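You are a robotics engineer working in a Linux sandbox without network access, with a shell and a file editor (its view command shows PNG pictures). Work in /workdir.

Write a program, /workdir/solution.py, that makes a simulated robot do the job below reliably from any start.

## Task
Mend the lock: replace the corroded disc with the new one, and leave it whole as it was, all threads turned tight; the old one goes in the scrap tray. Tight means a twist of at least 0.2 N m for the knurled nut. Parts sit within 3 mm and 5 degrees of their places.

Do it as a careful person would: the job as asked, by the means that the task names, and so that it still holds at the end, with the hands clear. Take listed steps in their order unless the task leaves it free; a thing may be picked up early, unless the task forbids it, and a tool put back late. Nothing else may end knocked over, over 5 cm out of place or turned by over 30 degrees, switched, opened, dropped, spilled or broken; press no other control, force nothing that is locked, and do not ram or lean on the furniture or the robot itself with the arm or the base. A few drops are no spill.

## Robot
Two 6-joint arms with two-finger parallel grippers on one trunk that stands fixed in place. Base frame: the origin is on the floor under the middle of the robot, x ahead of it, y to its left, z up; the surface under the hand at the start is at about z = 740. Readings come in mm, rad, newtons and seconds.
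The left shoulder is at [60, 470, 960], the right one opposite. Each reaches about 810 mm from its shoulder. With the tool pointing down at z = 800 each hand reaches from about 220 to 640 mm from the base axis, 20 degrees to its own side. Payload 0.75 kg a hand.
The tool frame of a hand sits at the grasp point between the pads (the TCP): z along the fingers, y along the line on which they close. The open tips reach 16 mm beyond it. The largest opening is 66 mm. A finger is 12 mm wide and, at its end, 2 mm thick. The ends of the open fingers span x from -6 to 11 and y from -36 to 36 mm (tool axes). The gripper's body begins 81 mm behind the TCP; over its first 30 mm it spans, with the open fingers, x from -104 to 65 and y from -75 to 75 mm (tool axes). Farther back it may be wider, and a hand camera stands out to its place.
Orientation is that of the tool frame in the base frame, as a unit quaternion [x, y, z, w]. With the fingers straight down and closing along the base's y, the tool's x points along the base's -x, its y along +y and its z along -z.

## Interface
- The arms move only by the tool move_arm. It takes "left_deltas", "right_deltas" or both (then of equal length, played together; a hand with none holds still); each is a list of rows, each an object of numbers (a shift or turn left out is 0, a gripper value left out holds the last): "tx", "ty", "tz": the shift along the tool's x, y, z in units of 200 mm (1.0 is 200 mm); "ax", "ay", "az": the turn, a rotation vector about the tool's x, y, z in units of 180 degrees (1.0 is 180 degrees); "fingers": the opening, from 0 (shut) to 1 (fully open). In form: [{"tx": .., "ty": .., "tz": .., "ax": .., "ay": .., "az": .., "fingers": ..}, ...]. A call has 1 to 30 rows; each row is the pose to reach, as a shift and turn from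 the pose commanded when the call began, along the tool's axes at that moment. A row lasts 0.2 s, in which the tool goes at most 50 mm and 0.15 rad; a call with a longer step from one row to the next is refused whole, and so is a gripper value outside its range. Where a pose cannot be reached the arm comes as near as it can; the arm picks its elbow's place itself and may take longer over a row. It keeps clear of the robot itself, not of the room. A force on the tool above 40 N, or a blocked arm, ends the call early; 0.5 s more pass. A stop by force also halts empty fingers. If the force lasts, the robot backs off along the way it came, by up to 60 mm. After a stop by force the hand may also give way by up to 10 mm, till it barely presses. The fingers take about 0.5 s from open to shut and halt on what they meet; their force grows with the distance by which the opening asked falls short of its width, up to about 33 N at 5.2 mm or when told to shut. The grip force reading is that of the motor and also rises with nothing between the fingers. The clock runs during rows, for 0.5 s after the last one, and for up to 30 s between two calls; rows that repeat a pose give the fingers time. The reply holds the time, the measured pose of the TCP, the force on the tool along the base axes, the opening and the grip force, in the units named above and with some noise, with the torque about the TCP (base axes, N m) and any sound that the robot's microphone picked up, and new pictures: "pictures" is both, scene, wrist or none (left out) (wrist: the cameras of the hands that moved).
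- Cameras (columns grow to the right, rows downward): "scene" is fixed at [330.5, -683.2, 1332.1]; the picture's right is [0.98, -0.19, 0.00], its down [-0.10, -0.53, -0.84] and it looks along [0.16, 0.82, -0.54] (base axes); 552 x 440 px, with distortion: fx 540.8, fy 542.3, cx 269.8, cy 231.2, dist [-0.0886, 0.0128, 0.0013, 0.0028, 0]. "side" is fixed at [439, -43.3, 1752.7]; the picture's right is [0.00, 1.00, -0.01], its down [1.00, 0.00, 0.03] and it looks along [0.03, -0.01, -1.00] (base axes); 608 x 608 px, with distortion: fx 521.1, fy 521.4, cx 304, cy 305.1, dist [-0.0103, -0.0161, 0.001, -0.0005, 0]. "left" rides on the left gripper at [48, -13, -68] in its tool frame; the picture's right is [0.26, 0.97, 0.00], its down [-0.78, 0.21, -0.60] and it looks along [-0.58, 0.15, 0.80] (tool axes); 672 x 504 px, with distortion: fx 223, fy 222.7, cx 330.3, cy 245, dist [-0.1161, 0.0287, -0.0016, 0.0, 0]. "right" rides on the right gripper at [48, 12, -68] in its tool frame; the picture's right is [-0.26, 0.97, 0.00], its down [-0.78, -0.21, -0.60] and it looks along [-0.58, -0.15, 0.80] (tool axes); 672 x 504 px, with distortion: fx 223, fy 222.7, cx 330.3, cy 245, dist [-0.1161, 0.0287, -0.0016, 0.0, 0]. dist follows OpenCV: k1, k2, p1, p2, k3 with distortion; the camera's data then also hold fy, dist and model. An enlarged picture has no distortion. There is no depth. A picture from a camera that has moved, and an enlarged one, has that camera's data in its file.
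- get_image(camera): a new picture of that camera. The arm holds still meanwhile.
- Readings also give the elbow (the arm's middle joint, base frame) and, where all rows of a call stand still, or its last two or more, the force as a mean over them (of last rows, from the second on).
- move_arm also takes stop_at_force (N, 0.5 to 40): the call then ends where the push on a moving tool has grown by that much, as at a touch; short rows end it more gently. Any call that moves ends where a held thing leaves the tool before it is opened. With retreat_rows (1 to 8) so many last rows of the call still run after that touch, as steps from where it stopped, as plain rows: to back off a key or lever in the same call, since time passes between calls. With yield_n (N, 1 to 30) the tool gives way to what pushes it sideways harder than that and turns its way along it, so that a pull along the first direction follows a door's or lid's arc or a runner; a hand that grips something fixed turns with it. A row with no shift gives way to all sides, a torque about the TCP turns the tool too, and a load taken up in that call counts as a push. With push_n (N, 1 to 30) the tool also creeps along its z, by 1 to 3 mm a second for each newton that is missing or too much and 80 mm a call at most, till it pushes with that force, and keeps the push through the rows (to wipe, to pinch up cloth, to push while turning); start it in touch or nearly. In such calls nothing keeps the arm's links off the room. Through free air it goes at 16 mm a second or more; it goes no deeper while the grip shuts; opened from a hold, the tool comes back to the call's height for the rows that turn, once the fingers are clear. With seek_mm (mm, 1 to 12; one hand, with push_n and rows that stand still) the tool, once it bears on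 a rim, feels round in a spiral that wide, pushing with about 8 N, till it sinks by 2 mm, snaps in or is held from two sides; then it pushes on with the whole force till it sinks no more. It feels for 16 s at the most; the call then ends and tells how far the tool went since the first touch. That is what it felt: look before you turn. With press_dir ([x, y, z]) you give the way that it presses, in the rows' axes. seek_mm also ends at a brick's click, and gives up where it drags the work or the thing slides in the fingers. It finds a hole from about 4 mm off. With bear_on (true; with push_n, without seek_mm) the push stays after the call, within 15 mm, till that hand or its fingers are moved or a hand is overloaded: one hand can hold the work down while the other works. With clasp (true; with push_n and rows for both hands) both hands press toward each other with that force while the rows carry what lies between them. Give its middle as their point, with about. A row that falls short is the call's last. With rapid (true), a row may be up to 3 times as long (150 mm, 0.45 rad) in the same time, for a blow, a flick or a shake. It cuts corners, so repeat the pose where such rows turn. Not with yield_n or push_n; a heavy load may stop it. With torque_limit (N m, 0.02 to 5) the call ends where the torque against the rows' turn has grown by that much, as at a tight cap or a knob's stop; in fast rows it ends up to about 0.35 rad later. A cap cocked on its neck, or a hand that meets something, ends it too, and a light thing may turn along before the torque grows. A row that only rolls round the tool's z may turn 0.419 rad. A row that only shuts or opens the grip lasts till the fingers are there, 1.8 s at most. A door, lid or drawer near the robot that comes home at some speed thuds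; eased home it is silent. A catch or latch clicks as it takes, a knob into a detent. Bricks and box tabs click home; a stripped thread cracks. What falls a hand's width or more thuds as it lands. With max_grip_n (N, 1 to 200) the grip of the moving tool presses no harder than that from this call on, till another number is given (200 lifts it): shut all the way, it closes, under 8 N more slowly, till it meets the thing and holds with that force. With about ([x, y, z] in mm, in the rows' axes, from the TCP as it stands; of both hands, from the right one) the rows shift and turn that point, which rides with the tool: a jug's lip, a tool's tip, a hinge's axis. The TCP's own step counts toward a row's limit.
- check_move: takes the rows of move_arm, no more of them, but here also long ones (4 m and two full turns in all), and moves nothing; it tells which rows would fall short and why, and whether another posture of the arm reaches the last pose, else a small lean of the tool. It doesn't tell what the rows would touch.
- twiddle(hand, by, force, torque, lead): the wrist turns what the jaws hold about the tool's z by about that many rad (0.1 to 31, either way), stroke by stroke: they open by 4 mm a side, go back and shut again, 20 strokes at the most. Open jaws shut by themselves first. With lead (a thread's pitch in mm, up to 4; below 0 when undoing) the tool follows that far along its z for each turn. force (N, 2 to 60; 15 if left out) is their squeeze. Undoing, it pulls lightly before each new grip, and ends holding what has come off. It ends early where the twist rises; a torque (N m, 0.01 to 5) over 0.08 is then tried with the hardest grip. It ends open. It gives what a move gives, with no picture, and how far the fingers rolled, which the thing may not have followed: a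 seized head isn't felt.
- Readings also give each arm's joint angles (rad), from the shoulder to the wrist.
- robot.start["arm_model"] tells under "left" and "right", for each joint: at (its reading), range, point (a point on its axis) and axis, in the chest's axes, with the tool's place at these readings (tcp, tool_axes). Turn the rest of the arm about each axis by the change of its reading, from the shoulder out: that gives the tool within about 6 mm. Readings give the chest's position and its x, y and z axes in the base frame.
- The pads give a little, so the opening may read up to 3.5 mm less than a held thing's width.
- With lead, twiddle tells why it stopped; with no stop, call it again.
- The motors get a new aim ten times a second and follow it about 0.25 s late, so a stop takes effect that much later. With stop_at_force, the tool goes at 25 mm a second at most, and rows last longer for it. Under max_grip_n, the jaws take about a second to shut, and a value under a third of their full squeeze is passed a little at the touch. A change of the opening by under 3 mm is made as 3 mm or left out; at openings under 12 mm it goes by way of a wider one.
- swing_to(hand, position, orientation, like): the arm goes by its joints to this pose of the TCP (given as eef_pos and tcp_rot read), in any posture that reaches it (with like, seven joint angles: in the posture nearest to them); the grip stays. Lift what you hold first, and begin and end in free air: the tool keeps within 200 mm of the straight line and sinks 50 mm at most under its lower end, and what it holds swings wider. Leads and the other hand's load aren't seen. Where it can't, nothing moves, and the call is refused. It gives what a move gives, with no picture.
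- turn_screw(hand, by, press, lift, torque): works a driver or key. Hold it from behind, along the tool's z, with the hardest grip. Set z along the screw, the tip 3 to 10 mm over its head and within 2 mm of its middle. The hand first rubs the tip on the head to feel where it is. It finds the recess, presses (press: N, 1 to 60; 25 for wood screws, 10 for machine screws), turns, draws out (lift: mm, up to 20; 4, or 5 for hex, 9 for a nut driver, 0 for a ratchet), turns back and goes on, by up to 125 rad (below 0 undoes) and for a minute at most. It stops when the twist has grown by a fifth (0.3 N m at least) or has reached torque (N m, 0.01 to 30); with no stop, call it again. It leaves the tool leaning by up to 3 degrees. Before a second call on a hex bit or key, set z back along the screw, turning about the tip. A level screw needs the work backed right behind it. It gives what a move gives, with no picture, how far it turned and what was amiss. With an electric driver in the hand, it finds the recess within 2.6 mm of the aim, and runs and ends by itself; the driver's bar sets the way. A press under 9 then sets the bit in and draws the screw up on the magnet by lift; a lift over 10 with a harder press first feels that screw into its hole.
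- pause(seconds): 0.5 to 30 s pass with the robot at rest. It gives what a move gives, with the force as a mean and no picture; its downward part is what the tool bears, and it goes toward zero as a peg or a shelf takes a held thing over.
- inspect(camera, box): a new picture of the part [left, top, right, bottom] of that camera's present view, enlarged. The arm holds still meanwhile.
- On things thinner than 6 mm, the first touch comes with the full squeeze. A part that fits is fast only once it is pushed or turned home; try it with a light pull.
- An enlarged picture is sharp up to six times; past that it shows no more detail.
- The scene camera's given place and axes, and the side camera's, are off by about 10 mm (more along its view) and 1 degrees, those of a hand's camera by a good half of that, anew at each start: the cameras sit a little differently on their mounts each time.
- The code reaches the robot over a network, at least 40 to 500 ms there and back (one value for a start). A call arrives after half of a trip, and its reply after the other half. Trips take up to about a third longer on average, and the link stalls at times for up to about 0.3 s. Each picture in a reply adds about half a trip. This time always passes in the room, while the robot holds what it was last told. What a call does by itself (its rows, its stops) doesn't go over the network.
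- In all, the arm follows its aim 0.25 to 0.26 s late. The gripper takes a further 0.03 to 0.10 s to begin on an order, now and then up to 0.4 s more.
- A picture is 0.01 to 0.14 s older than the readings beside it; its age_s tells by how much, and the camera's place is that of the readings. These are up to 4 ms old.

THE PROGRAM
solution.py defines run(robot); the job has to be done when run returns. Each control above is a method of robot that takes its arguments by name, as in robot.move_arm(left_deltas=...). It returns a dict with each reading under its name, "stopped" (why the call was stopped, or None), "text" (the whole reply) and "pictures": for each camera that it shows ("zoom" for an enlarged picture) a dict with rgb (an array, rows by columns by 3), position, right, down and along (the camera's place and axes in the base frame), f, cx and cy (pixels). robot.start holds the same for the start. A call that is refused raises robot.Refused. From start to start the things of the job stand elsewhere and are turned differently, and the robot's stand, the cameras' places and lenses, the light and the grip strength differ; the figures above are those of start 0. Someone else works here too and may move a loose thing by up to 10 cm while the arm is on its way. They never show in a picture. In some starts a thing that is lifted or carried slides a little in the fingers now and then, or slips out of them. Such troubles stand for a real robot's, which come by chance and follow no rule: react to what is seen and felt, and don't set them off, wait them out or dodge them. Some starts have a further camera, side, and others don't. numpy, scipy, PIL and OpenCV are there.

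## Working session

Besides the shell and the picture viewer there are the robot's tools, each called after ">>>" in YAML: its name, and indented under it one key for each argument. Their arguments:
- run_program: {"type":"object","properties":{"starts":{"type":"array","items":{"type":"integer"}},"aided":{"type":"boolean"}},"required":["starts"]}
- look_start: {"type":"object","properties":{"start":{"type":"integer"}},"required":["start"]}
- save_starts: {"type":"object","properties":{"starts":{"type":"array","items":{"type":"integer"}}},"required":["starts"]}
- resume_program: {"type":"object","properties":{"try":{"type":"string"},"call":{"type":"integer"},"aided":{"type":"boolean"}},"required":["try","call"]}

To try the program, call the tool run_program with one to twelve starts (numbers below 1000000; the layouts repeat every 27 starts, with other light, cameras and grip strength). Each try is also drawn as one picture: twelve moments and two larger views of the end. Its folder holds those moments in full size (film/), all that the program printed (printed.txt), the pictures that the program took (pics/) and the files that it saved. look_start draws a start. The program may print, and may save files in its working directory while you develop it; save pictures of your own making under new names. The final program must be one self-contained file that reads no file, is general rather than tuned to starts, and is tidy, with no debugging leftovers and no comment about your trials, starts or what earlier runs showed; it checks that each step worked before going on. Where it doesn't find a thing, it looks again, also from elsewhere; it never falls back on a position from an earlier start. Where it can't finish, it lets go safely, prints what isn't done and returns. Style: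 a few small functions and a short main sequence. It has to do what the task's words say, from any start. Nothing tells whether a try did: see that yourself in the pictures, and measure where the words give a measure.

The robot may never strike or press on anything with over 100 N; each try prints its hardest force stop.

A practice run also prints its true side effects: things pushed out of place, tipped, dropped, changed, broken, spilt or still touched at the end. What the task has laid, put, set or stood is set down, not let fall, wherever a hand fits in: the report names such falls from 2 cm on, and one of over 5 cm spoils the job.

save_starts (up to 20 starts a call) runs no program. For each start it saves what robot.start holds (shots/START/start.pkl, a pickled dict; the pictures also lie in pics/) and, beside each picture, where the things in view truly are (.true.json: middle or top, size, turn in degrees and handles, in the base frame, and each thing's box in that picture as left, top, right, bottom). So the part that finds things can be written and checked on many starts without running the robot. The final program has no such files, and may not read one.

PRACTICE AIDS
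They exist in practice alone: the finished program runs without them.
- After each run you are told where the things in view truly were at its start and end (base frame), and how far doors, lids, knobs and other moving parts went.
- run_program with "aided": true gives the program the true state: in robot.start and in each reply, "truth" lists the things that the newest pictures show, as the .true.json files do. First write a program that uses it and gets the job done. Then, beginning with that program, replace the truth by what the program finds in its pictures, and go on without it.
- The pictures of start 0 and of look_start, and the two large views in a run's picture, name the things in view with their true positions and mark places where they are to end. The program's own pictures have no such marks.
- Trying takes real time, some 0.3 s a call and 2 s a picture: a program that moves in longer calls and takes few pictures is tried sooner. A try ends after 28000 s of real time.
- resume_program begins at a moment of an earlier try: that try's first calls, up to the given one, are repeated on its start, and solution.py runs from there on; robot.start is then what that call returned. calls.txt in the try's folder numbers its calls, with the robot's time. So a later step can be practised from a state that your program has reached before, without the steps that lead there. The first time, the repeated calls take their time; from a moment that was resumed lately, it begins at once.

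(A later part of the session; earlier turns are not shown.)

```bash
cd /workdir; cat src/bench.py src/dev2.py
```

```text
TABLE_GUESS = 740.0
CRUISE = 96.0
PLINTH = Solid([(x, y, z) for x in (-200, 180) for y in (-650, 650) for z in (700, 850)])
# Places of the left hand (fingertips, heading, lean); those of the right one mirror them.
RESTS = (((290, 390, 880), 0.0, 0.0), ((260, 260, 900), -0.6, 0.0), ((330, 470, 900), 0.3, 0.0))
LOOKOUTS = (((430, 130, 1030), -0.3, 0.2), ((330, 210, 1030), -0.3, 0.0))
MORE_LOOKOUTS = (((480, 330, 1030), 0.0, 0.25), ((360, 50, 1030), -0.5, 0.1), ((300, 420, 1030), 0.0, 0.0))
LEANS = np.arange(0.1, 0.66, 0.05)
STROKES = np.arange(1.2, 0.45, -0.1)


def station(hand, place, heading, lean):
    side = 1 if hand.side == "left" else -1
    return leaning(np.multiply(place, (1, side, 1)), side * heading, lean)


class Thing:
    """A loose thing, or a part of the lock with its seat there. Fitted means that it is on its pin."""

    def __init__(self, kind, *offset):
        self.kind, self.offset, self.fitted = kind, np.array(offset, float), bool(offset)
        self.place = self.fitting = self.error = None


class Bench:
    """What is known of the table, the lock and the hands, and the ways to find it out."""

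    def __init__(self, robot):
        self.hands = [Hand(robot, side) for side in ("left", "right")]
        self.knobs = [Thing(KNOB, 0, y, KNOB_SEAT) for y in SPINDLES]
        self.discs = [Thing(DISC, 0, y, DISC_SEAT) for y in SPINDLES]
        self.nut, self.cover = Thing(NUT, 0, STUD, NUT_SEAT), Thing(COVER, 0, 0, COVER_SEAT)
        self.new_disc, self.tray = Thing(NEW_DISC), Thing(TRAY)
        self.old_disc = self.lock = self.bare = self.busy = None
        self.table = TABLE_GUESS

    def things(self):
        return [*self.knobs, *self.discs, self.nut, self.cover, self.new_disc, self.tray]

    def lying_about(self, but=None):
        held = [but] + [hand.part for hand in self.hands]
        return [thing for thing in self.things() if not thing.fitted and thing.place is not None and thing not in held]

    def seat(self, part):
        return self.lock @ pose(part.offset)

    def lock_solids(self, but=None):
        """The lock as it shows now."""
        shut = self.cover.fitted and but is not self.cover
        solids = [WOOD, SHUT] if shut else [WOOD, PLATE, FENCE]
        for y in SPINDLES:
            solids += shifted(PIN, (0, y, 0))
        for part in [*self.knobs, self.nut] if shut else [*self.discs, self.new_disc]:
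            if part.fitted and part is not but:
                solids += shifted(part.kind.body[:3], part.offset)
        return solids

    def obstacles(self, but=None):
        """Plain solids round all that stands on the table, in the room's frame."""
        tall = Solid(block(27, 104, 0, 68 if self.cover.fitted else 46))
        bodies = [(solid, self.lock) for solid in (WOOD, TABS, tall, Solid(block(4, 80, 0, 64)))]
        bodies += [(thing.kind.bulk(), thing.place) for thing in self.lying_about(but)]
        return [PLINTH] + [Solid(carried(place, solid.corners)) for solid, place in bodies]

    def aloft(self, goal):
        return raised(goal, max(0.0, self.table + CRUISE - goal[2, 3]))

    def rise(self, hand, pace=15):
        if hand.now[2, 3] < self.table + CRUISE - 8:
            hand.move(self.aloft(hand.now), pace=pace, free=False)

    def travel(self, hand, goal, opening=None):
        """Takes the hand, high over all things, to above this pose; the other hand makes way."""
        if self.busy not in (None, hand):
            self.rest(self.busy)
        self.busy = hand
        self.rise(hand)
        start, end = hand.now, self.aloft(goal)
        roll = hand.twist(end) - hand.twist(start) + yaw_of(hand.swivel(start).T @ hand.swivel(end))
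        halfway = pose((start[:3, 3] + end[:3, 3]) / 2, turn(UP * roll / 2) @ start[:3, :3])
        hand.move(*[halfway] * int(abs(roll) > 2), end, opening=opening, pace=25 if hand.part else 35, spin=0.12)

    def rest(self, hand):
        self.travel(hand, station(hand, *RESTS[0]))
        self.busy = None

    def wake(self):
        """Brings the hands to rest and has each camera find its fingers."""
        for hand in self.hands:
            for rest in RESTS:
                hand.swing(hand.joints_for(station(hand, *rest), hand.joints) + hand.lead.mean(0))
                if hand.find_fingers():
                    break
            else:
                raise Trouble(f"the {hand.side} camera does not see its fingers")

    def lock_in_view(self, hand, view):
        """The hand's pose in the frame of the whole lock, or None where that does not show."""
        guesses = list(knob_rows(chart(view, hand.eye, hand.fingers(), self.table + 60), self.table))
        for guess in guesses:
            close = hand.look(carried(guess, block(60, 160, 0, 68)))
            seen, share = fit(close, inverse(hand.eye) @ guess, matcher(close, self.lock_solids(), hand.fingers()),
                              [20] * 3 + [0.08] * 3, (20, 14, 10, 6, 4, 3), (0, 0, 50))
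            SAY('lock in view', hand.side, round(share, 2))  # DEV
            if share > 0.7:
                return inverse(seen) @ hand.mount
        return None

    def survey(self):
        """Looks over the table with both hands: finds the lock, the bare table, the tray and the new disc."""
        pictures, sightings = [], {}
        for hand in self.hands:
            for count, lookout in enumerate(LOOKOUTS + MORE_LOOKOUTS):
                if count >= len(LOOKOUTS) and hand in sightings:
                    break
                self.travel(hand, station(hand, *lookout))
                pictures.append((hand, hand.read, hand.look()))
                found = None if hand in sightings else self.lock_in_view(hand, pictures[-1][2])
                if found is not None:
                    sightings[hand] = (hand.read, found)
        if not sightings:
            raise Trouble("the lock is not to be seen")
        probes = [(0, -60, 0), (0, 0, 0), (0, 60, 0)]
        self.lock = levelled(*(np.vstack([carried(pair[k], probes) for pair in sightings.values()]) for k in (1, 0)))
        self.table = self.lock[2, 3]
        for hand, (read, found) in sightings.items():
            hand.correct(self.lock @ found, read)
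        charts = [chart(view, hand.truly(read) @ inverse(hand.mount), hand.fingers(), self.table + 8)
                  for hand, read, view in pictures]
        self.bare = cv2.medianBlur(votes(charts, *BARE), 5) > 0
        for part in self.things():
            if part.fitted:
                part.place = self.seat(part)
            elif not self.pick_out(part, charts):
                self.search(part)
        SAY('lock', self.lock[:3, 3], np.degrees(yaw_of(self.lock)), 'disc', self.new_disc.place[:3, 3], 'tray', self.tray.place[:3, 3])  # DEV

    def chart(self, hand):
        return chart(hand.look(), hand.eye, hand.in_the_way(), self.table + 8)

    def pick_out(self, thing, charts, within=np.inf, ground=BARE, least=0.5):
        """Looks for a thing on these charts, best where it was last; tells whether it is there."""
        last = thing.place
        handicap = np.zeros(CELLS.shape[:2]) if last is None else distances(last) / 1000 + 9 * (distances(last) > within)
        for other in self.lying_about(thing):
            handicap += 9 * (distances(other.place) < 25) * (other.kind.colour == thing.kind.colour)
        merits, yaws = np.swapaxes([likeness(names, thing.kind, ground) for names in charts], 0, 1)
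        best = np.unravel_index((merits - handicap).argmax(), merits.shape)
        SAY('pick out', thing.kind.name, round(merits[best], 2), CELLS[best[1:]], 'was', None if last is None else last[:2, 3])  # DEV
        if merits[best] < least or handicap[best[1:]] > 5:
            return False
        yaw = 0.0 if last is None else yaw_of(last)
        if thing.kind.oblong:
            yaw += wrapped(2 * (yaws[best] - yaw)) / 2
        thing.place = upright((*CELLS[best[1:]], self.table), yaw)
        return True

    def search(self, thing):
        """Looks for a thing from one lookout after another, with the nearer hand first."""
        near = (0, 0, 0) if thing.place is None else thing.place[:3, 3]
        hands = sorted(self.hands, key=lambda hand: np.linalg.norm(hand.shoulder - near))
        for lookouts, hand in itertools.product((LOOKOUTS, MORE_LOOKOUTS), hands):
            for lookout in lookouts:
                self.travel(hand, station(hand, *lookout))
                if self.pick_out(thing, [self.chart(hand)]):
                    return
        raise Trouble(f"the {thing.kind.name} is not to be seen")

    def sight(self, hand, part, rough=False):
        """Corrects the hand's idea of where it is, from a picture of the lock round this part's seat."""
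        pivot = (0, part.offset[1], 60)
        view = hand.look(np.vstack([carried(self.lock @ pose(pivot), block(45, 60, -30, 8)),
                                    carried(hand.now, block(18, 18, -8))]))
        solids, others = self.lock_solids(hand.part), hand.in_the_way()
        match = matcher(view, solids, others, 50 if SHUT in solids else None)
        start = inverse(hand.eye) @ self.lock
        for reach in (0, 12, 24)[rough:]:
            shifts = lattice((reach, reach, 0.7 * reach), max(1.5, reach / 10))
            seen, _ = best_shift(view, start, outline(solids, start, others), shifts, 4)
            seen, share = (fit(view, seen, match, [10] * 3 + [0.06] * 3, (14, 10, 6, 4, 3), pivot) if reach
                           else fit(view, seen, match, [3] * 3 + [0.015] * 3, (10, 6, 4, 3), pivot))
            NOTE_SIGHT(self, hand, view, seen, share, match, reach)  # DEV
            if share > 0.5:
                return hand.correct(self.lock @ inverse(seen) @ hand.mount, hand.read)
        raise Trouble("the lock does not look as it should")

    def examine(self, hand, part, reach):
        """Measures where a part lies, from close by; tells whether it is there."""
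        kind = part.kind
        view = hand.look(carried(part.place, block(*np.minimum(kind.size[:2], 45) + reach + 5, 0, kind.size[2])))
        others = hand.fingers() + [(self.lock_solids(part), inverse(hand.eye) @ self.lock)] * (kind is not COVER)
        seen, share, clear = fit_part(view, inverse(hand.eye) @ part.place, kind, others, reach, 0.03)
        NOTE_PART(hand, part, view, seen, share, clear, others)  # DEV
        if share < 0.55:
            return False
        found = hand.eye @ seen
        part.place = upright(found[:3, 3], yaw_of(found))
        return True

    def effort(self, hand, goal, opening, obstacles):
        """How awkward and how cramped a pose of the hand is; infinite where it won't do."""
        strain = hand.strain(self.aloft(goal))
        if np.isinf(strain) or not obstacles:
            return strain
        room = min(solid.distance(carried(goal, hull(opening))) for solid in obstacles)
        return strain + (max(0, 20 - room) / 7) ** 2 if room > 2 else np.inf

    def best_grasp(self, kind, place, headings, obstacles=(), rolls=()):
        """The hand, and its pose on a thing, with which that is easiest to take and to turn by these angles."""
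        options = []
        for hand, heading, lean in itertools.product(self.hands, headings, LEANS):
            grasp = leaning((0, 0, kind.hold), np.radians(heading), lean)
            effort = self.effort(hand, place @ grasp, kind.opening, obstacles) + (lean / 0.3) ** 2
            effort += sum(hand.strain(place @ upright((0, 0, 0), roll) @ grasp) / 4 for roll in rolls)
            options.append((effort, hand, grasp))
        effort, hand, grasp = min(options, key=lambda option: option[0])
        SAY('grasp', kind.name, hand.side, round(effort, 1), np.degrees(yaw_of(-place @ grasp)).round(), np.arccos(-grasp[2, 2]).round(2))  # DEV
        if np.isinf(effort):
            raise Trouble(f"no hand gets at the {kind.name}")
        return hand, grasp

    def fitting(self, part):
        """The hand and the grasp with which a part comes off the lock and goes on it."""
        if part.fitting is None:
            rolls = (-0.9, 0.9) if part.kind is NUT else ()
            part.fitting = self.best_grasp(part.kind, self.seat(part), part.kind.headings, rolls=rolls)
        return part.fitting

    def parking_place(self, hand):
        """A bare place near by for what the hand holds, from which it can also be taken for the lock."""
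        part = hand.part
        uses = [(hand, inverse(hand.load))] + [self.fitting(part)] * (part is not self.old_disc)
        obstacles = self.obstacles()
        taken = ~self.bare
        for solid in obstacles:
            corners = (solid.corners[:, :2] - CELLS[0, 0])[:, ::-1] / CELL
            taken = cv2.fillConvexPoly(taken.astype(np.uint8), cv2.convexHull(corners.astype(np.int32)), 1)
        room = cv2.distanceTransform(1 - taken, cv2.DIST_L2, 5) * CELL - part.kind.size[0]
        spine = np.linspace(-1, 1, 7) * (part.kind.size[1] - part.kind.size[0])
        costs = distances(hand.now) / 80 + (np.maximum(50 - room, 0) / 12) ** 2 + 99 * (room < 22)
        best = (np.inf, None)
        for row, column in sorted(np.argwhere(costs[::6, ::6] < 99) * 6, key=lambda cell: costs[tuple(cell)]):
            if costs[row, column] > best[0]:
                break
            for yaw in yaw_of(self.lock) + np.radians(np.arange(0, 360, 20)):
                place = upright((*CELLS[row, column], self.table), yaw)
                cells = (carried(place, np.outer(spine, (0, 1, 0)))[:, :2] - CELLS[0, 0]) / CELL
                least = room[tuple(np.clip(cells.astype(int), 0, np.array(room.shape) - 1).T)].min()
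                cost = costs[row, column] + (max(40 - least, 0) / 12) ** 2 if least >= 22 else np.inf
                for user, grasp in uses:
                    if cost < best[0]:
                        cost += self.effort(user, place @ grasp, part.kind.opening, obstacles) / 2
                best = min(best, (cost, place), key=lambda option: option[0])
        if best[1] is None:
            raise Trouble(f"there is no room for the {part.kind.name}")
        SAY('park', part.kind.name, round(best[0], 1), best[1][:3, 3], np.degrees(yaw_of(best[1])).round())  # DEV
        return best[1]


import pickle, time
np.set_printoptions(precision=1, suppress=True, linewidth=200)
RECORD=[]; COUNT={'calls':0,'draw':0,'t0':time.time()}; RESUME=None
class Counting:
    def __init__(s,robot): s.r=robot; s.start=robot.start; s.Refused=robot.Refused; s.last=robot.start; s.truth=None
    def __getattr__(s,name):
        def call(**kw):
            COUNT['calls']+=1; s.last=getattr(s.r,name)(**kw)
            if s.last.get('truth'): s.truth=s.last['truth']
            return s.last
        return call
OUT=open('dev.txt','w')
def SAY(*a): print(f"[{COUNT['calls']}]",*a,file=OUT,flush=True)
def LOG(h,kind,x):
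    e=dict(call=COUNT['calls'],kind=kind,side=h.side,aim=h.aim.copy(),joints=h.joints.copy(),read=h.read.copy(),now=h.now,lead=h.lead.copy(),mount=h.mount.copy(),opening=h.opening,force=h.force,torque=h.torque,load=h.load,part=h.part and h.part.kind.name,truth=h.robot.last.get('truth'))
    if kind=='send':
        e['time']=x['time']; heard=[l for l in x['text'].split('\n') if l.startswith('heard')]
        if x['stopped'] or heard: SAY('!!',h.side,'t',x['time'],h.now[:3,3],'F',h.force,'w',h.opening,x['stopped'],heard)
    RECORD.append(e)
def DRAW(view,seen,m,label):
    im=view.rgb.copy()
    if len(m):
        ok=(m[:,7]>0)&(np.abs(misses(view,seen,m))<1.5)
        for p,o in zip(view.pixels(carried(seen,m[:,:3])),ok): cv2.circle(im,(int(p[0]*16),int(p[1]*16)),14,(0,255,0) if o else (255,0,0),-1,cv2.LINE_AA,4)
    cv2.putText(im,label,(5,im.shape[0]-8),0,0.5,(255,0,255),2); COUNT['draw']+=1
    cv2.imwrite(f"d{COUNT['calls']:04d}_{COUNT['draw']:03d}.jpg",im[:,:,::-1])
def NEAR(robot,name,p):
    name={'new disc':'disc','corroded disc':'disc'}.get(name,name)
    t=[t for t in (robot.last.get('truth') or []) if name in t['name'] and 'centre' in t and 'goal' not in t['name']]
    t=sorted(t,key=lambda t:np.linalg.norm(np.array(t['centre'])-p))[:1]
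    return ' '.join(f"T{np.round(t['centre'],1)} z{t['foot_top_z'][0]} y{t['yaw']} t{t['tilt']}" for t in t)
def TRUTH(h): return NEAR(h.robot,h.part.kind.name,(h.now@h.load)[:3,3])
def NOTE_SIGHT(b,h,v,T,sh,match,reach):
    d=gap(h.now,b.lock@inverse(T)@h.mount); SAY('  sight',h.side[0],reach,round(sh,2),d[:3],np.degrees(d[3:])); DRAW(v,T,match(T,3),f'sight {sh:.2f}')
def NOTE_LOAD(h,v,T,sh,cl):
    d=gap(h.now@h.load,h.eye@T); SAY('  load',h.part.kind.name,round(sh,2),round(float(cl),2),d[:3],np.degrees(d[3:]),'w',h.opening); DRAW(v,T,matcher(v,h.part.kind.solids,h.fingers())(T,3),f'load {sh:.2f}')
def NOTE_PART(h,part,v,T,sh,cl,others):
    Q=h.eye@T; d=gap(part.place,Q); SAY('  examine',part.kind.name,round(sh,2),round(float(cl),2),d[:3],np.degrees(d[3:]),'at',Q[:3,3],np.degrees(yaw_of(Q)).round(1),NEAR(h.robot,part.kind.name,Q[:3,3])); DRAW(v,T,matcher(v,part.kind.solids,others)(T,3),f'part {sh:.2f}')
KINDS={k.name:k for k in (DISC,NEW_DISC,OLD_DISC,KNOB,NUT,COVER,TRAY)}
def STATE(b):
    T=b.things(); ix=lambda L,x:None if x is None else L.index(x)
    return dict(calls=COUNT['calls'],lock=b.lock,table=b.table,bare=b.bare,busy=ix(b.hands,b.busy),old=ix(T,b.old_disc),
      things=[dict(kind=t.kind.name,offset=t.offset,fitted=t.fitted,place=t.place,error=t.error,fitting=t.fitting and (ix(b.hands,t.fitting[0]),t.fitting[1])) for t in T],
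      hands=[{k:getattr(h,k) for k in ('aim','joints','read','lead','mount','opening','error','adrift')} for h in b.hands])
STATES={}
def STEP(b,count,steps):
    if RESUME and count<RESUME[1]: return True
    if RESUME and count==RESUME[1]:
        s=pickle.load(open(f'/workdir/runs/{RESUME[0]}/states.pkl','rb'))[count]; T=b.things(); COUNT['calls']=s['calls']
        b.lock,b.table,b.bare=s['lock'],s['table'],s['bare']; b.busy=None if s['busy'] is None else b.hands[s['busy']]; b.old_disc=None if s['old'] is None else T[s['old']]
        for t,d in zip(T,s['things']):
            t.__dict__.update(d); t.kind=KINDS[d['kind']]; t.fitting=d['fitting'] and (b.hands[d['fitting'][0]],d['fitting'][1])
        for h,d in zip(b.hands,s['hands']): h.__dict__.update(d)
    STATES[count]=pickle.loads(pickle.dumps(STATE(b))); pickle.dump(STATES,open('states.pkl','wb')); pickle.dump(RECORD,open('log.pkl','wb'))
    SAY('=====',count,steps[count][0],'t',b.hands[0].robot.last.get('time'),'real',round(time.time()-COUNT['t0']))
    if count==STOP_AT: raise SystemExit
STOP_AT=None
_run=run
def run(robot):
    if RESUME: robot.start=pickle.load(open(f'/workdir/runs/{RESUME[0]}/start.pkl','rb'))
    pickle.dump(dict(robot.start),open('start.pkl','wb'))
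    try: _run(Counting(robot))
    except SystemExit: pass
    finally: pickle.dump(RECORD,open('log.pkl','wb')); SAY('END real',round(time.time()-COUNT['t0']))
```

```bash
cd /workdir; cat src/job.py
```

```text
TIGHT, PITCH = 0.4, 1.0
# Shifts (mm, mm, rad) by which a part is tried on its pin again where it has caught on the tip.
DITHERS = [(0, 0, 0)] * 3 + [(1.2 * np.cos(a), 1.2 * np.sin(a), 0.008 * np.sin(2.5 * a)) for a in np.arange(6) * 2.4]


def close_on(hand, part):
    hand.grip(0)
    if not part.kind.width - 5.5 < hand.opening < part.kind.width + 1.5:
        raise Trouble(f"the fingers did not close on the {part.kind.name}")
    hand.part, hand.load = part, inverse(hand.now) @ part.place
    hand.load[1, 3] = 0


def let_go(hand, rise=22):
    opening, hand.part = hand.part.kind.opening, None
    hand.grip(opening)
    hand.move(raised(hand.now, rise + 8), pace=8, free=False)
    hand.move(raised(hand.now, -6), pace=8)


def lift(bench, hand):
    """Lifts what the hand has taken straight up, and sees that it has come along."""
    hand.move(raised(hand.now, 32), pace=5, free=False)
    bench.rise(hand)
    hand.part.fitted = False
    hand.see_load()


def set_down(hand, place):
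    part, goal = hand.part, place @ inverse(hand.load)
    hand.move(raised(goal, 7), pace=12)
    hand.lower(raised(goal, -14))
    lies = hand.now @ hand.load
    part.place = upright((*lies[:2, 3], place[2, 3]), yaw_of(lies))
    SAY('set down', part.kind.name, gap(place, lies)[:3], hand.force)  # DEV
    let_go(hand)


def park(bench, hand):
    """Sets what the hand holds down on the table, where that is seen to be bare."""
    for _ in range(4):
        place = bench.parking_place(hand)
        bench.travel(hand, place @ inverse(hand.load))
        near = distances(place) < hand.part.kind.size[0] + 18
        taken = near & (cv2.medianBlur(votes([bench.chart(hand)], *BARE), 5) < 0)
        if taken.sum() < 12:
            hand.see_load()
            return set_down(hand, place)
        SAY('TAKEN', taken.sum())  # DEV
        bench.bare &= ~taken
    raise Trouble(f"there is no bare place for the {hand.part.kind.name}")


def table_grasp(bench, part):
    """How to take a loose part: as it goes on the lock, where that can be done."""
    obstacles = bench.obstacles(part)
    if part is not bench.old_disc:
        hand, grasp = bench.fitting(part)
        if bench.effort(hand, part.place @ grasp, part.kind.opening, obstacles) < 8:
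            return hand, grasp
    return bench.best_grasp(part.kind, part.place, COVER.headings if part.kind is COVER else KNOB.headings, obstacles)


def pick_up(bench, part):
    """Takes a part from the table, following it where it has moved. Returns the hand and the grasp."""
    for _ in range(6):
        hand, grasp = table_grasp(bench, part)
        bench.travel(hand, part.place @ grasp, part.kind.opening)
        over = hand.now
        if not bench.pick_out(part, [bench.chart(hand)], within=130, least=0.2 if part.kind.oblong else 0.45):
            bench.search(part)
            continue
        if np.linalg.norm(gap(over, part.place @ grasp)[:2]) > 25:
            continue
        hand.move(raised(part.place @ grasp, 28))
        if not bench.examine(hand, part, 8):
            bench.search(part)
            continue
        if abs(gap(hand.now, part.place @ grasp)[5]) > 0.2:
            continue
        if np.isinf(bench.effort(hand, part.place @ grasp, part.kind.opening, bench.obstacles(part))):
            continue
        hand.move(raised(part.place @ grasp, 1), pace=7)
        hand.lower(part.place @ grasp)
        SAY('landed', gap(part.place @ grasp, hand.now)[:3])  # DEV
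        close_on(hand, part)
        lift(bench, hand)
        return hand, grasp
    raise Trouble(f"the {part.kind.name} can't be taken")


def fetch(bench, part):
    """Gets a part into the hand that puts it on, setting it down anew where it lies badly for that."""
    for _ in range(3):
        hand, grasp = pick_up(bench, part)
        if grasp is bench.fitting(part)[1]:
            return hand
        park(bench, hand)
    raise Trouble(f"the {part.kind.name} can't be taken the right way")


def on_seat(bench, hand, part):
    """Looks from close above whether a part is on its pin, and measures it."""
    bench.sight(hand, part)
    last = gap(bench.seat(part), part.place)
    part.place = bench.seat(part) @ upright(UP * np.clip(last[2], 0, part.kind.rest), last[5])
    return bench.examine(hand, part, 6) and np.linalg.norm(gap(bench.seat(part), part.place)[:2]) < 4


def grip_on_lock(bench, part):
    """Takes hold of a part on its pin. Returns the hand, or None where the part is not there."""
    hand, grasp = bench.fitting(part)
    goal = bench.seat(part) @ grasp
    bench.travel(hand, goal, part.kind.opening)
    bench.sight(hand, part, rough=True)
    hand.move(raised(goal, 24), pace=12)
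    if not on_seat(bench, hand, part):
        part.fitted = False
        return None
    goal = raised(goal, max(0, gap(bench.seat(part), part.place)[2]))
    for attempt in range(3):
        if attempt:
            hand.move(raised(goal, 24), pace=8, free=False)
        hand.move(raised(goal, 1), pace=7)
        bench.sight(hand, part)
        if np.linalg.norm(gap(hand.now, goal)[:2]) < 2.2 and hand.now[2, 3] > goal[2, 3] - 3:
            break
    hand.lower(goal)
    SAY('landed', gap(goal, hand.now)[:3])  # DEV
    part.error = hand.error
    close_on(hand, part)
    return hand


def off_seat(bench, hand):
    """How far the held part is from its seat, as seen. The cover hides the lock, so there the joints tell."""
    if hand.part.kind is not COVER:
        bench.sight(hand, hand.part)
    if not hand.see_load():
        raise Trouble(f"the {hand.part.kind.name} does not lie in the fingers as it should")
    off = gap(bench.seat(hand.part), hand.now @ hand.load)
    SAY('off seat', off[:3], np.degrees(off[3:]), hand.force, TRUTH(hand))  # DEV
    return off


def nut_pose(bench, height, roll):
    return bench.seat(bench.nut) @ upright(UP * height, roll) @ bench.fitting(bench.nut)[1]


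def stroke(hand, start, end, force):
    """Takes a new hold of the nut and turns it."""
    hand.grip(NUT.opening)
    hand.move(start, spin=0.22, rapid=True)
    hand.grip(0, force)
    hand.move(end, spin=0.2, rapid=True, free=False)


def spin_nut(bench, hand, height, travel, force):
    """Turns the nut till it should have risen or sunk this far; the hand ends as it first took it."""
    way, aside = np.sign(travel), np.zeros(3)
    rolls = [roll for roll in STROKES if np.isfinite([hand.strain(nut_pose(bench, 0, k * roll)) for k in (-1, 1)]).all()]
    if not rolls:
        raise Trouble("the hand can't turn the nut")
    rise = rolls[0] / np.pi * PITCH
    for left in np.arange(abs(travel) / rise)[::-1]:
        start = nut_pose(bench, height, -way * rolls[0])
        height = np.clip(height + way * rise, 0, NUT.rest)
        end = pose(aside) @ nut_pose(bench, height, way * rolls[0])
        stroke(hand, start, raised(end, -0.7), force)
        aside = np.clip(aside + 0.5 * gap(end, hand.now)[:3], -4, 4)
        SAY('stroke', round(height, 1), gap(end, hand.now)[:3], aside, hand.opening, hand.torque[2], TRUTH(hand))  # DEV
    stroke(hand, nut_pose(bench, height, -way * 0.5), nut_pose(bench, height - 0.7, 0), force)
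    bench.nut.place = raised(bench.seat(bench.nut), height)
    hand.load = inverse(hand.now) @ bench.nut.place
    return off_seat(bench, hand)[2]


def unscrew(bench, hand):
    """Undoes the nut till it comes along with the hand."""
    height = max(gap(bench.seat(bench.nut), bench.nut.place)[2] - 1.5, 0)
    for _ in range(5):
        height = np.clip(spin_nut(bench, hand, height, max(NUT.rest - height - 0.3, 0.6), 200), 0, NUT.rest)
        easy, held = hand.aim, hand.now
        hand.move(raised(held, 11), pace=4, free=False)
        SAY('trial lift', gap(held, hand.now)[:3], hand.force)  # DEV
        if hand.force[2] > -9:
            return
        hand.send(np.linspace(hand.aim, easy, 4)[1:])
    raise Trouble("the nut does not come off")


def tighten(bench, hand):
    """Turns the nut on with the hardest grip, a little at a time. Tells whether it has become tight."""
    hand.grip(NUT.opening)
    hand.move(nut_pose(bench, 0, 0.45), spin=0.22, rapid=True)
    hand.grip(0)
    for _ in range(36):
        hand.send([hand.aim + (0, 0, 0, 0, 0, 0.03)])
        SAY('tighten', hand.torque[2], round((hand.aim - hand.joints)[5] * 1e3), hand.opening)  # DEV
        if hand.torque[2] > TIGHT and hand.aim[5] - hand.joints[5] > 0.03:
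            hand.send([np.r_[hand.aim[:5], hand.joints[5]]])
            return True
    return False


def screw_down(bench, hand, height):
    for _ in range(4):
        before, height = height, spin_nut(bench, hand, np.clip(height, 0, NUT.rest), -max(height, 0.5) - 0.2, 8)
        if height < 1 and tighten(bench, hand):
            return
        if height > max(before - 0.5, 2):
            break
    raise Trouble("the nut does not run down tight")


def press_home(hand):
    """Presses a knob down harder and harder till it snaps in. Tells whether it did."""
    easy = hand.aim
    for _ in range(12):
        hand.push_down(5)
        SAY('press', hand.force, 'snap' in hand.text)  # DEV
        snapped = "snap" in hand.text
        if snapped or hand.force[2] > 31:
            break
    hand.send(np.linspace(hand.aim, easy, 4)[1:])
    return snapped


def slide_on(bench, hand):
    """Lowers the held part over its pin as far as it goes by itself. Returns its height over the seat."""
    part, kind, aside = hand.part, hand.part.kind, np.zeros(3)

    def goal(height, shift=(0, 0, 0)):
        return pose(aside) @ bench.seat(part) @ upright((*shift[:2], height), shift[2]) @ inverse(hand.load)

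    for shift in DITHERS:
        hand.move(goal(kind.catch + 26), pace=8, free=False)
        hand.move(goal(kind.catch + 16), pace=8)
        off_seat(bench, hand)
        hand.move(goal(kind.catch + 3, shift), pace=4)
        SAY('hover', gap(goal(kind.catch + 3, shift), hand.now)[:3], hand.force)  # DEV
        hand.lower(goal(kind.rest - 5))
        off = off_seat(bench, hand)
        if off[2] < kind.rest + 2.5:
            part.fitted, part.place = True, hand.now @ hand.load
            return off[2]
        aside[:2] = np.clip(aside[:2] - 0.4 * (off[:2] - carried(bench.lock, shift)[:2] + bench.lock[:2, 3]), -1.5, 1.5)
    raise Trouble(f"the {kind.name} does not go on its pin")


def take_off(bench, part):
    """Gets a part off the lock, or from where it has fallen. Returns the hand that holds it."""
    hand = grip_on_lock(bench, part) if part.fitted else None
    if hand is None:
        return pick_up(bench, part)[0]
    if part.kind is NUT:
        unscrew(bench, hand)
    lift(bench, hand)
    return hand


def set_aside(bench, part):
    park(bench, take_off(bench, part))


def put_on(bench, part):
    """Puts a part on the lock, makes it fast, and sees that it sits as it should."""
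    if part.fitted:
        set_aside(bench, part)
    hand = fetch(bench, part)
    bench.travel(hand, bench.seat(part) @ inverse(hand.load))
    if part.kind is COVER:
        hand.error = part.error
    else:
        bench.sight(hand, part, rough=True)
    height, snapped = slide_on(bench, hand), False
    if part.kind is NUT:
        screw_down(bench, hand, height)
    if part.kind is KNOB:
        snapped = press_home(hand)
    let_go(hand)
    there = on_seat(bench, hand, part)
    off = gap(bench.seat(part), part.place)
    SAY('CHECK', part.kind.name, there, off[:3], np.degrees(off[5]).round(1), snapped)  # DEV
    loose = part.kind is KNOB and not snapped and off[2] > 0.6
    if not there or loose or off[2] > 2 or (part.kind.key is not None and abs(off[5]) > np.radians(3.5)):
        raise Trouble(f"the {part.kind.name} does not sit right")


def tell_discs(bench):
    """Tells the corroded disc from the sound ones: it is green."""
    middle = bench.discs[1]
    hand, grasp = bench.fitting(middle)
    bench.travel(hand, raised(bench.seat(middle) @ grasp, 80), DISC.opening)
    bench.sight(hand, middle, rough=True)
    view = hand.look(carried(bench.seat(middle), block(25, 70, 0, 12)))
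    greens = []
    for part in bench.discs:
        points = carried(inverse(hand.eye) @ bench.seat(part), drum((11, 9)))
        clear = ~hidden(points, hand.fingers())
        colours = view.sample(view.pixels(points)[None])[0, clear]
        greens.append(np.median(np.log(colours[:, 1] / colours[:, 0])) if clear.sum() > 8 else -1)
    SAY('greens', np.array(greens))  # DEV
    if max(greens) < np.median(greens) + 0.15:
        raise Trouble("none of the discs looks corroded")
    bench.old_disc = bench.discs[np.argmax(greens)]
    bench.old_disc.kind, bench.new_disc.offset = OLD_DISC, bench.old_disc.offset


def scrap(bench):
    """Lays the corroded disc in the middle of the tray."""
    part, tray = bench.old_disc, bench.tray
    hand = take_off(bench, part)
    for _ in range(5):
        places = [raised(tray.place, TRAY_FLOOR) @ upright((0, 0, 0), yaw) for yaw in np.radians(np.arange(0, 360, 10))]
        efforts = [bench.effort(hand, place @ inverse(hand.load), DISC.opening, bench.obstacles(tray)) for place in places]
        if np.isinf(min(efforts)):
            raise Trouble(f"the {hand.side} hand does not reach the tray")
        place = places[np.argmin(efforts)]
        bench.travel(hand, raised(place @ inverse(hand.load), 120))
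        if not bench.pick_out(tray, [bench.chart(hand)], least=0.3):
            bench.search(tray)
        elif np.linalg.norm(gap(place, tray.place)[:2]) < 20:
            break
    else:
        raise Trouble("the tray does not stay in view")
    place[:2, 3] = tray.place[:2, 3]
    hand.see_load()
    set_down(hand, place)
    bench.rise(hand)
    if not bench.pick_out(part, [bench.chart(hand)], within=40, ground=["red"], least=0.6):
        raise Trouble("the corroded disc is not in the tray")


def recover(bench):
    """After a step has gone wrong: leaves every part on the lock or the table, and the hands empty and clear."""
    for hand in bench.hands:
        part = hand.part
        if part is not None:
            lies = hand.now @ hand.load
            off = gap(bench.seat(part), lies)
            part.fitted = np.linalg.norm(off[:2]) < 12 and (part.fitted or not hand.holding)
            part.place = lies if part.fitted else upright((*lies[:2, 3], bench.table), yaw_of(lies))
            if part.fitted or not hand.holding:
                hand.part = None
        if hand is bench.busy or hand.adrift:
            if hand.part is None:
                hand.grip(max(hand.opening + 8, DISC.opening))
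            hand.move(raised(bench.aloft(hand.now), 20 * hand.adrift), pace=10, free=False)
            if hand.adrift:
                hand.swing(hand.joints + hand.lead.mean(0))
            if hand.part is not None:
                park(bench, hand)


def persist(bench, step, *things):
    """Tries a step several times. Returns None once it has worked, or else what went wrong last."""
    trouble = None
    for _ in range(6):
        try:
            if trouble is not None:
                recover(bench)
            step(bench, *things)
            return None
        except Trouble as error:
            trouble = error
            SAY('TROUBLE', error)  # DEV
    return trouble


def leave(bench):
    recover(bench)
    for hand in bench.hands:
        bench.rest(hand)


def run(robot):
    bench = Bench(robot)
    steps = [("ready the hands", Bench.wake), ("find the lock, the tray and the new disc", Bench.survey),
             *[(f"take off knob {k + 1}", set_aside, knob) for k, knob in enumerate(bench.knobs)],
             ("take off the nut", set_aside, bench.nut), ("take off the cover", set_aside, bench.cover),
             ("find the corroded disc", tell_discs), ("lay the corroded disc in the tray", scrap),
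             ("put on the new disc", put_on, bench.new_disc), ("put on the cover", put_on, bench.cover),
             ("screw the nut tight", put_on, bench.nut),
             *[(f"press on knob {k + 1}", put_on, knob) for k, knob in enumerate(bench.knobs)]]
    for count, (_, step, *things) in enumerate(steps):
        if STEP(bench, count, steps): continue  # DEV
        trouble = persist(bench, step, *things)
        if trouble is not None:
            print(f"Gave up: {trouble}. Not done: " + "; ".join(name for name, *_ in steps[count:]) + ".")
            break
    else:
        print("The lock is mended.")
    trouble = persist(bench, leave)
    if trouble is not None:
        print(f"Not done: take the hands away ({trouble}).")
```

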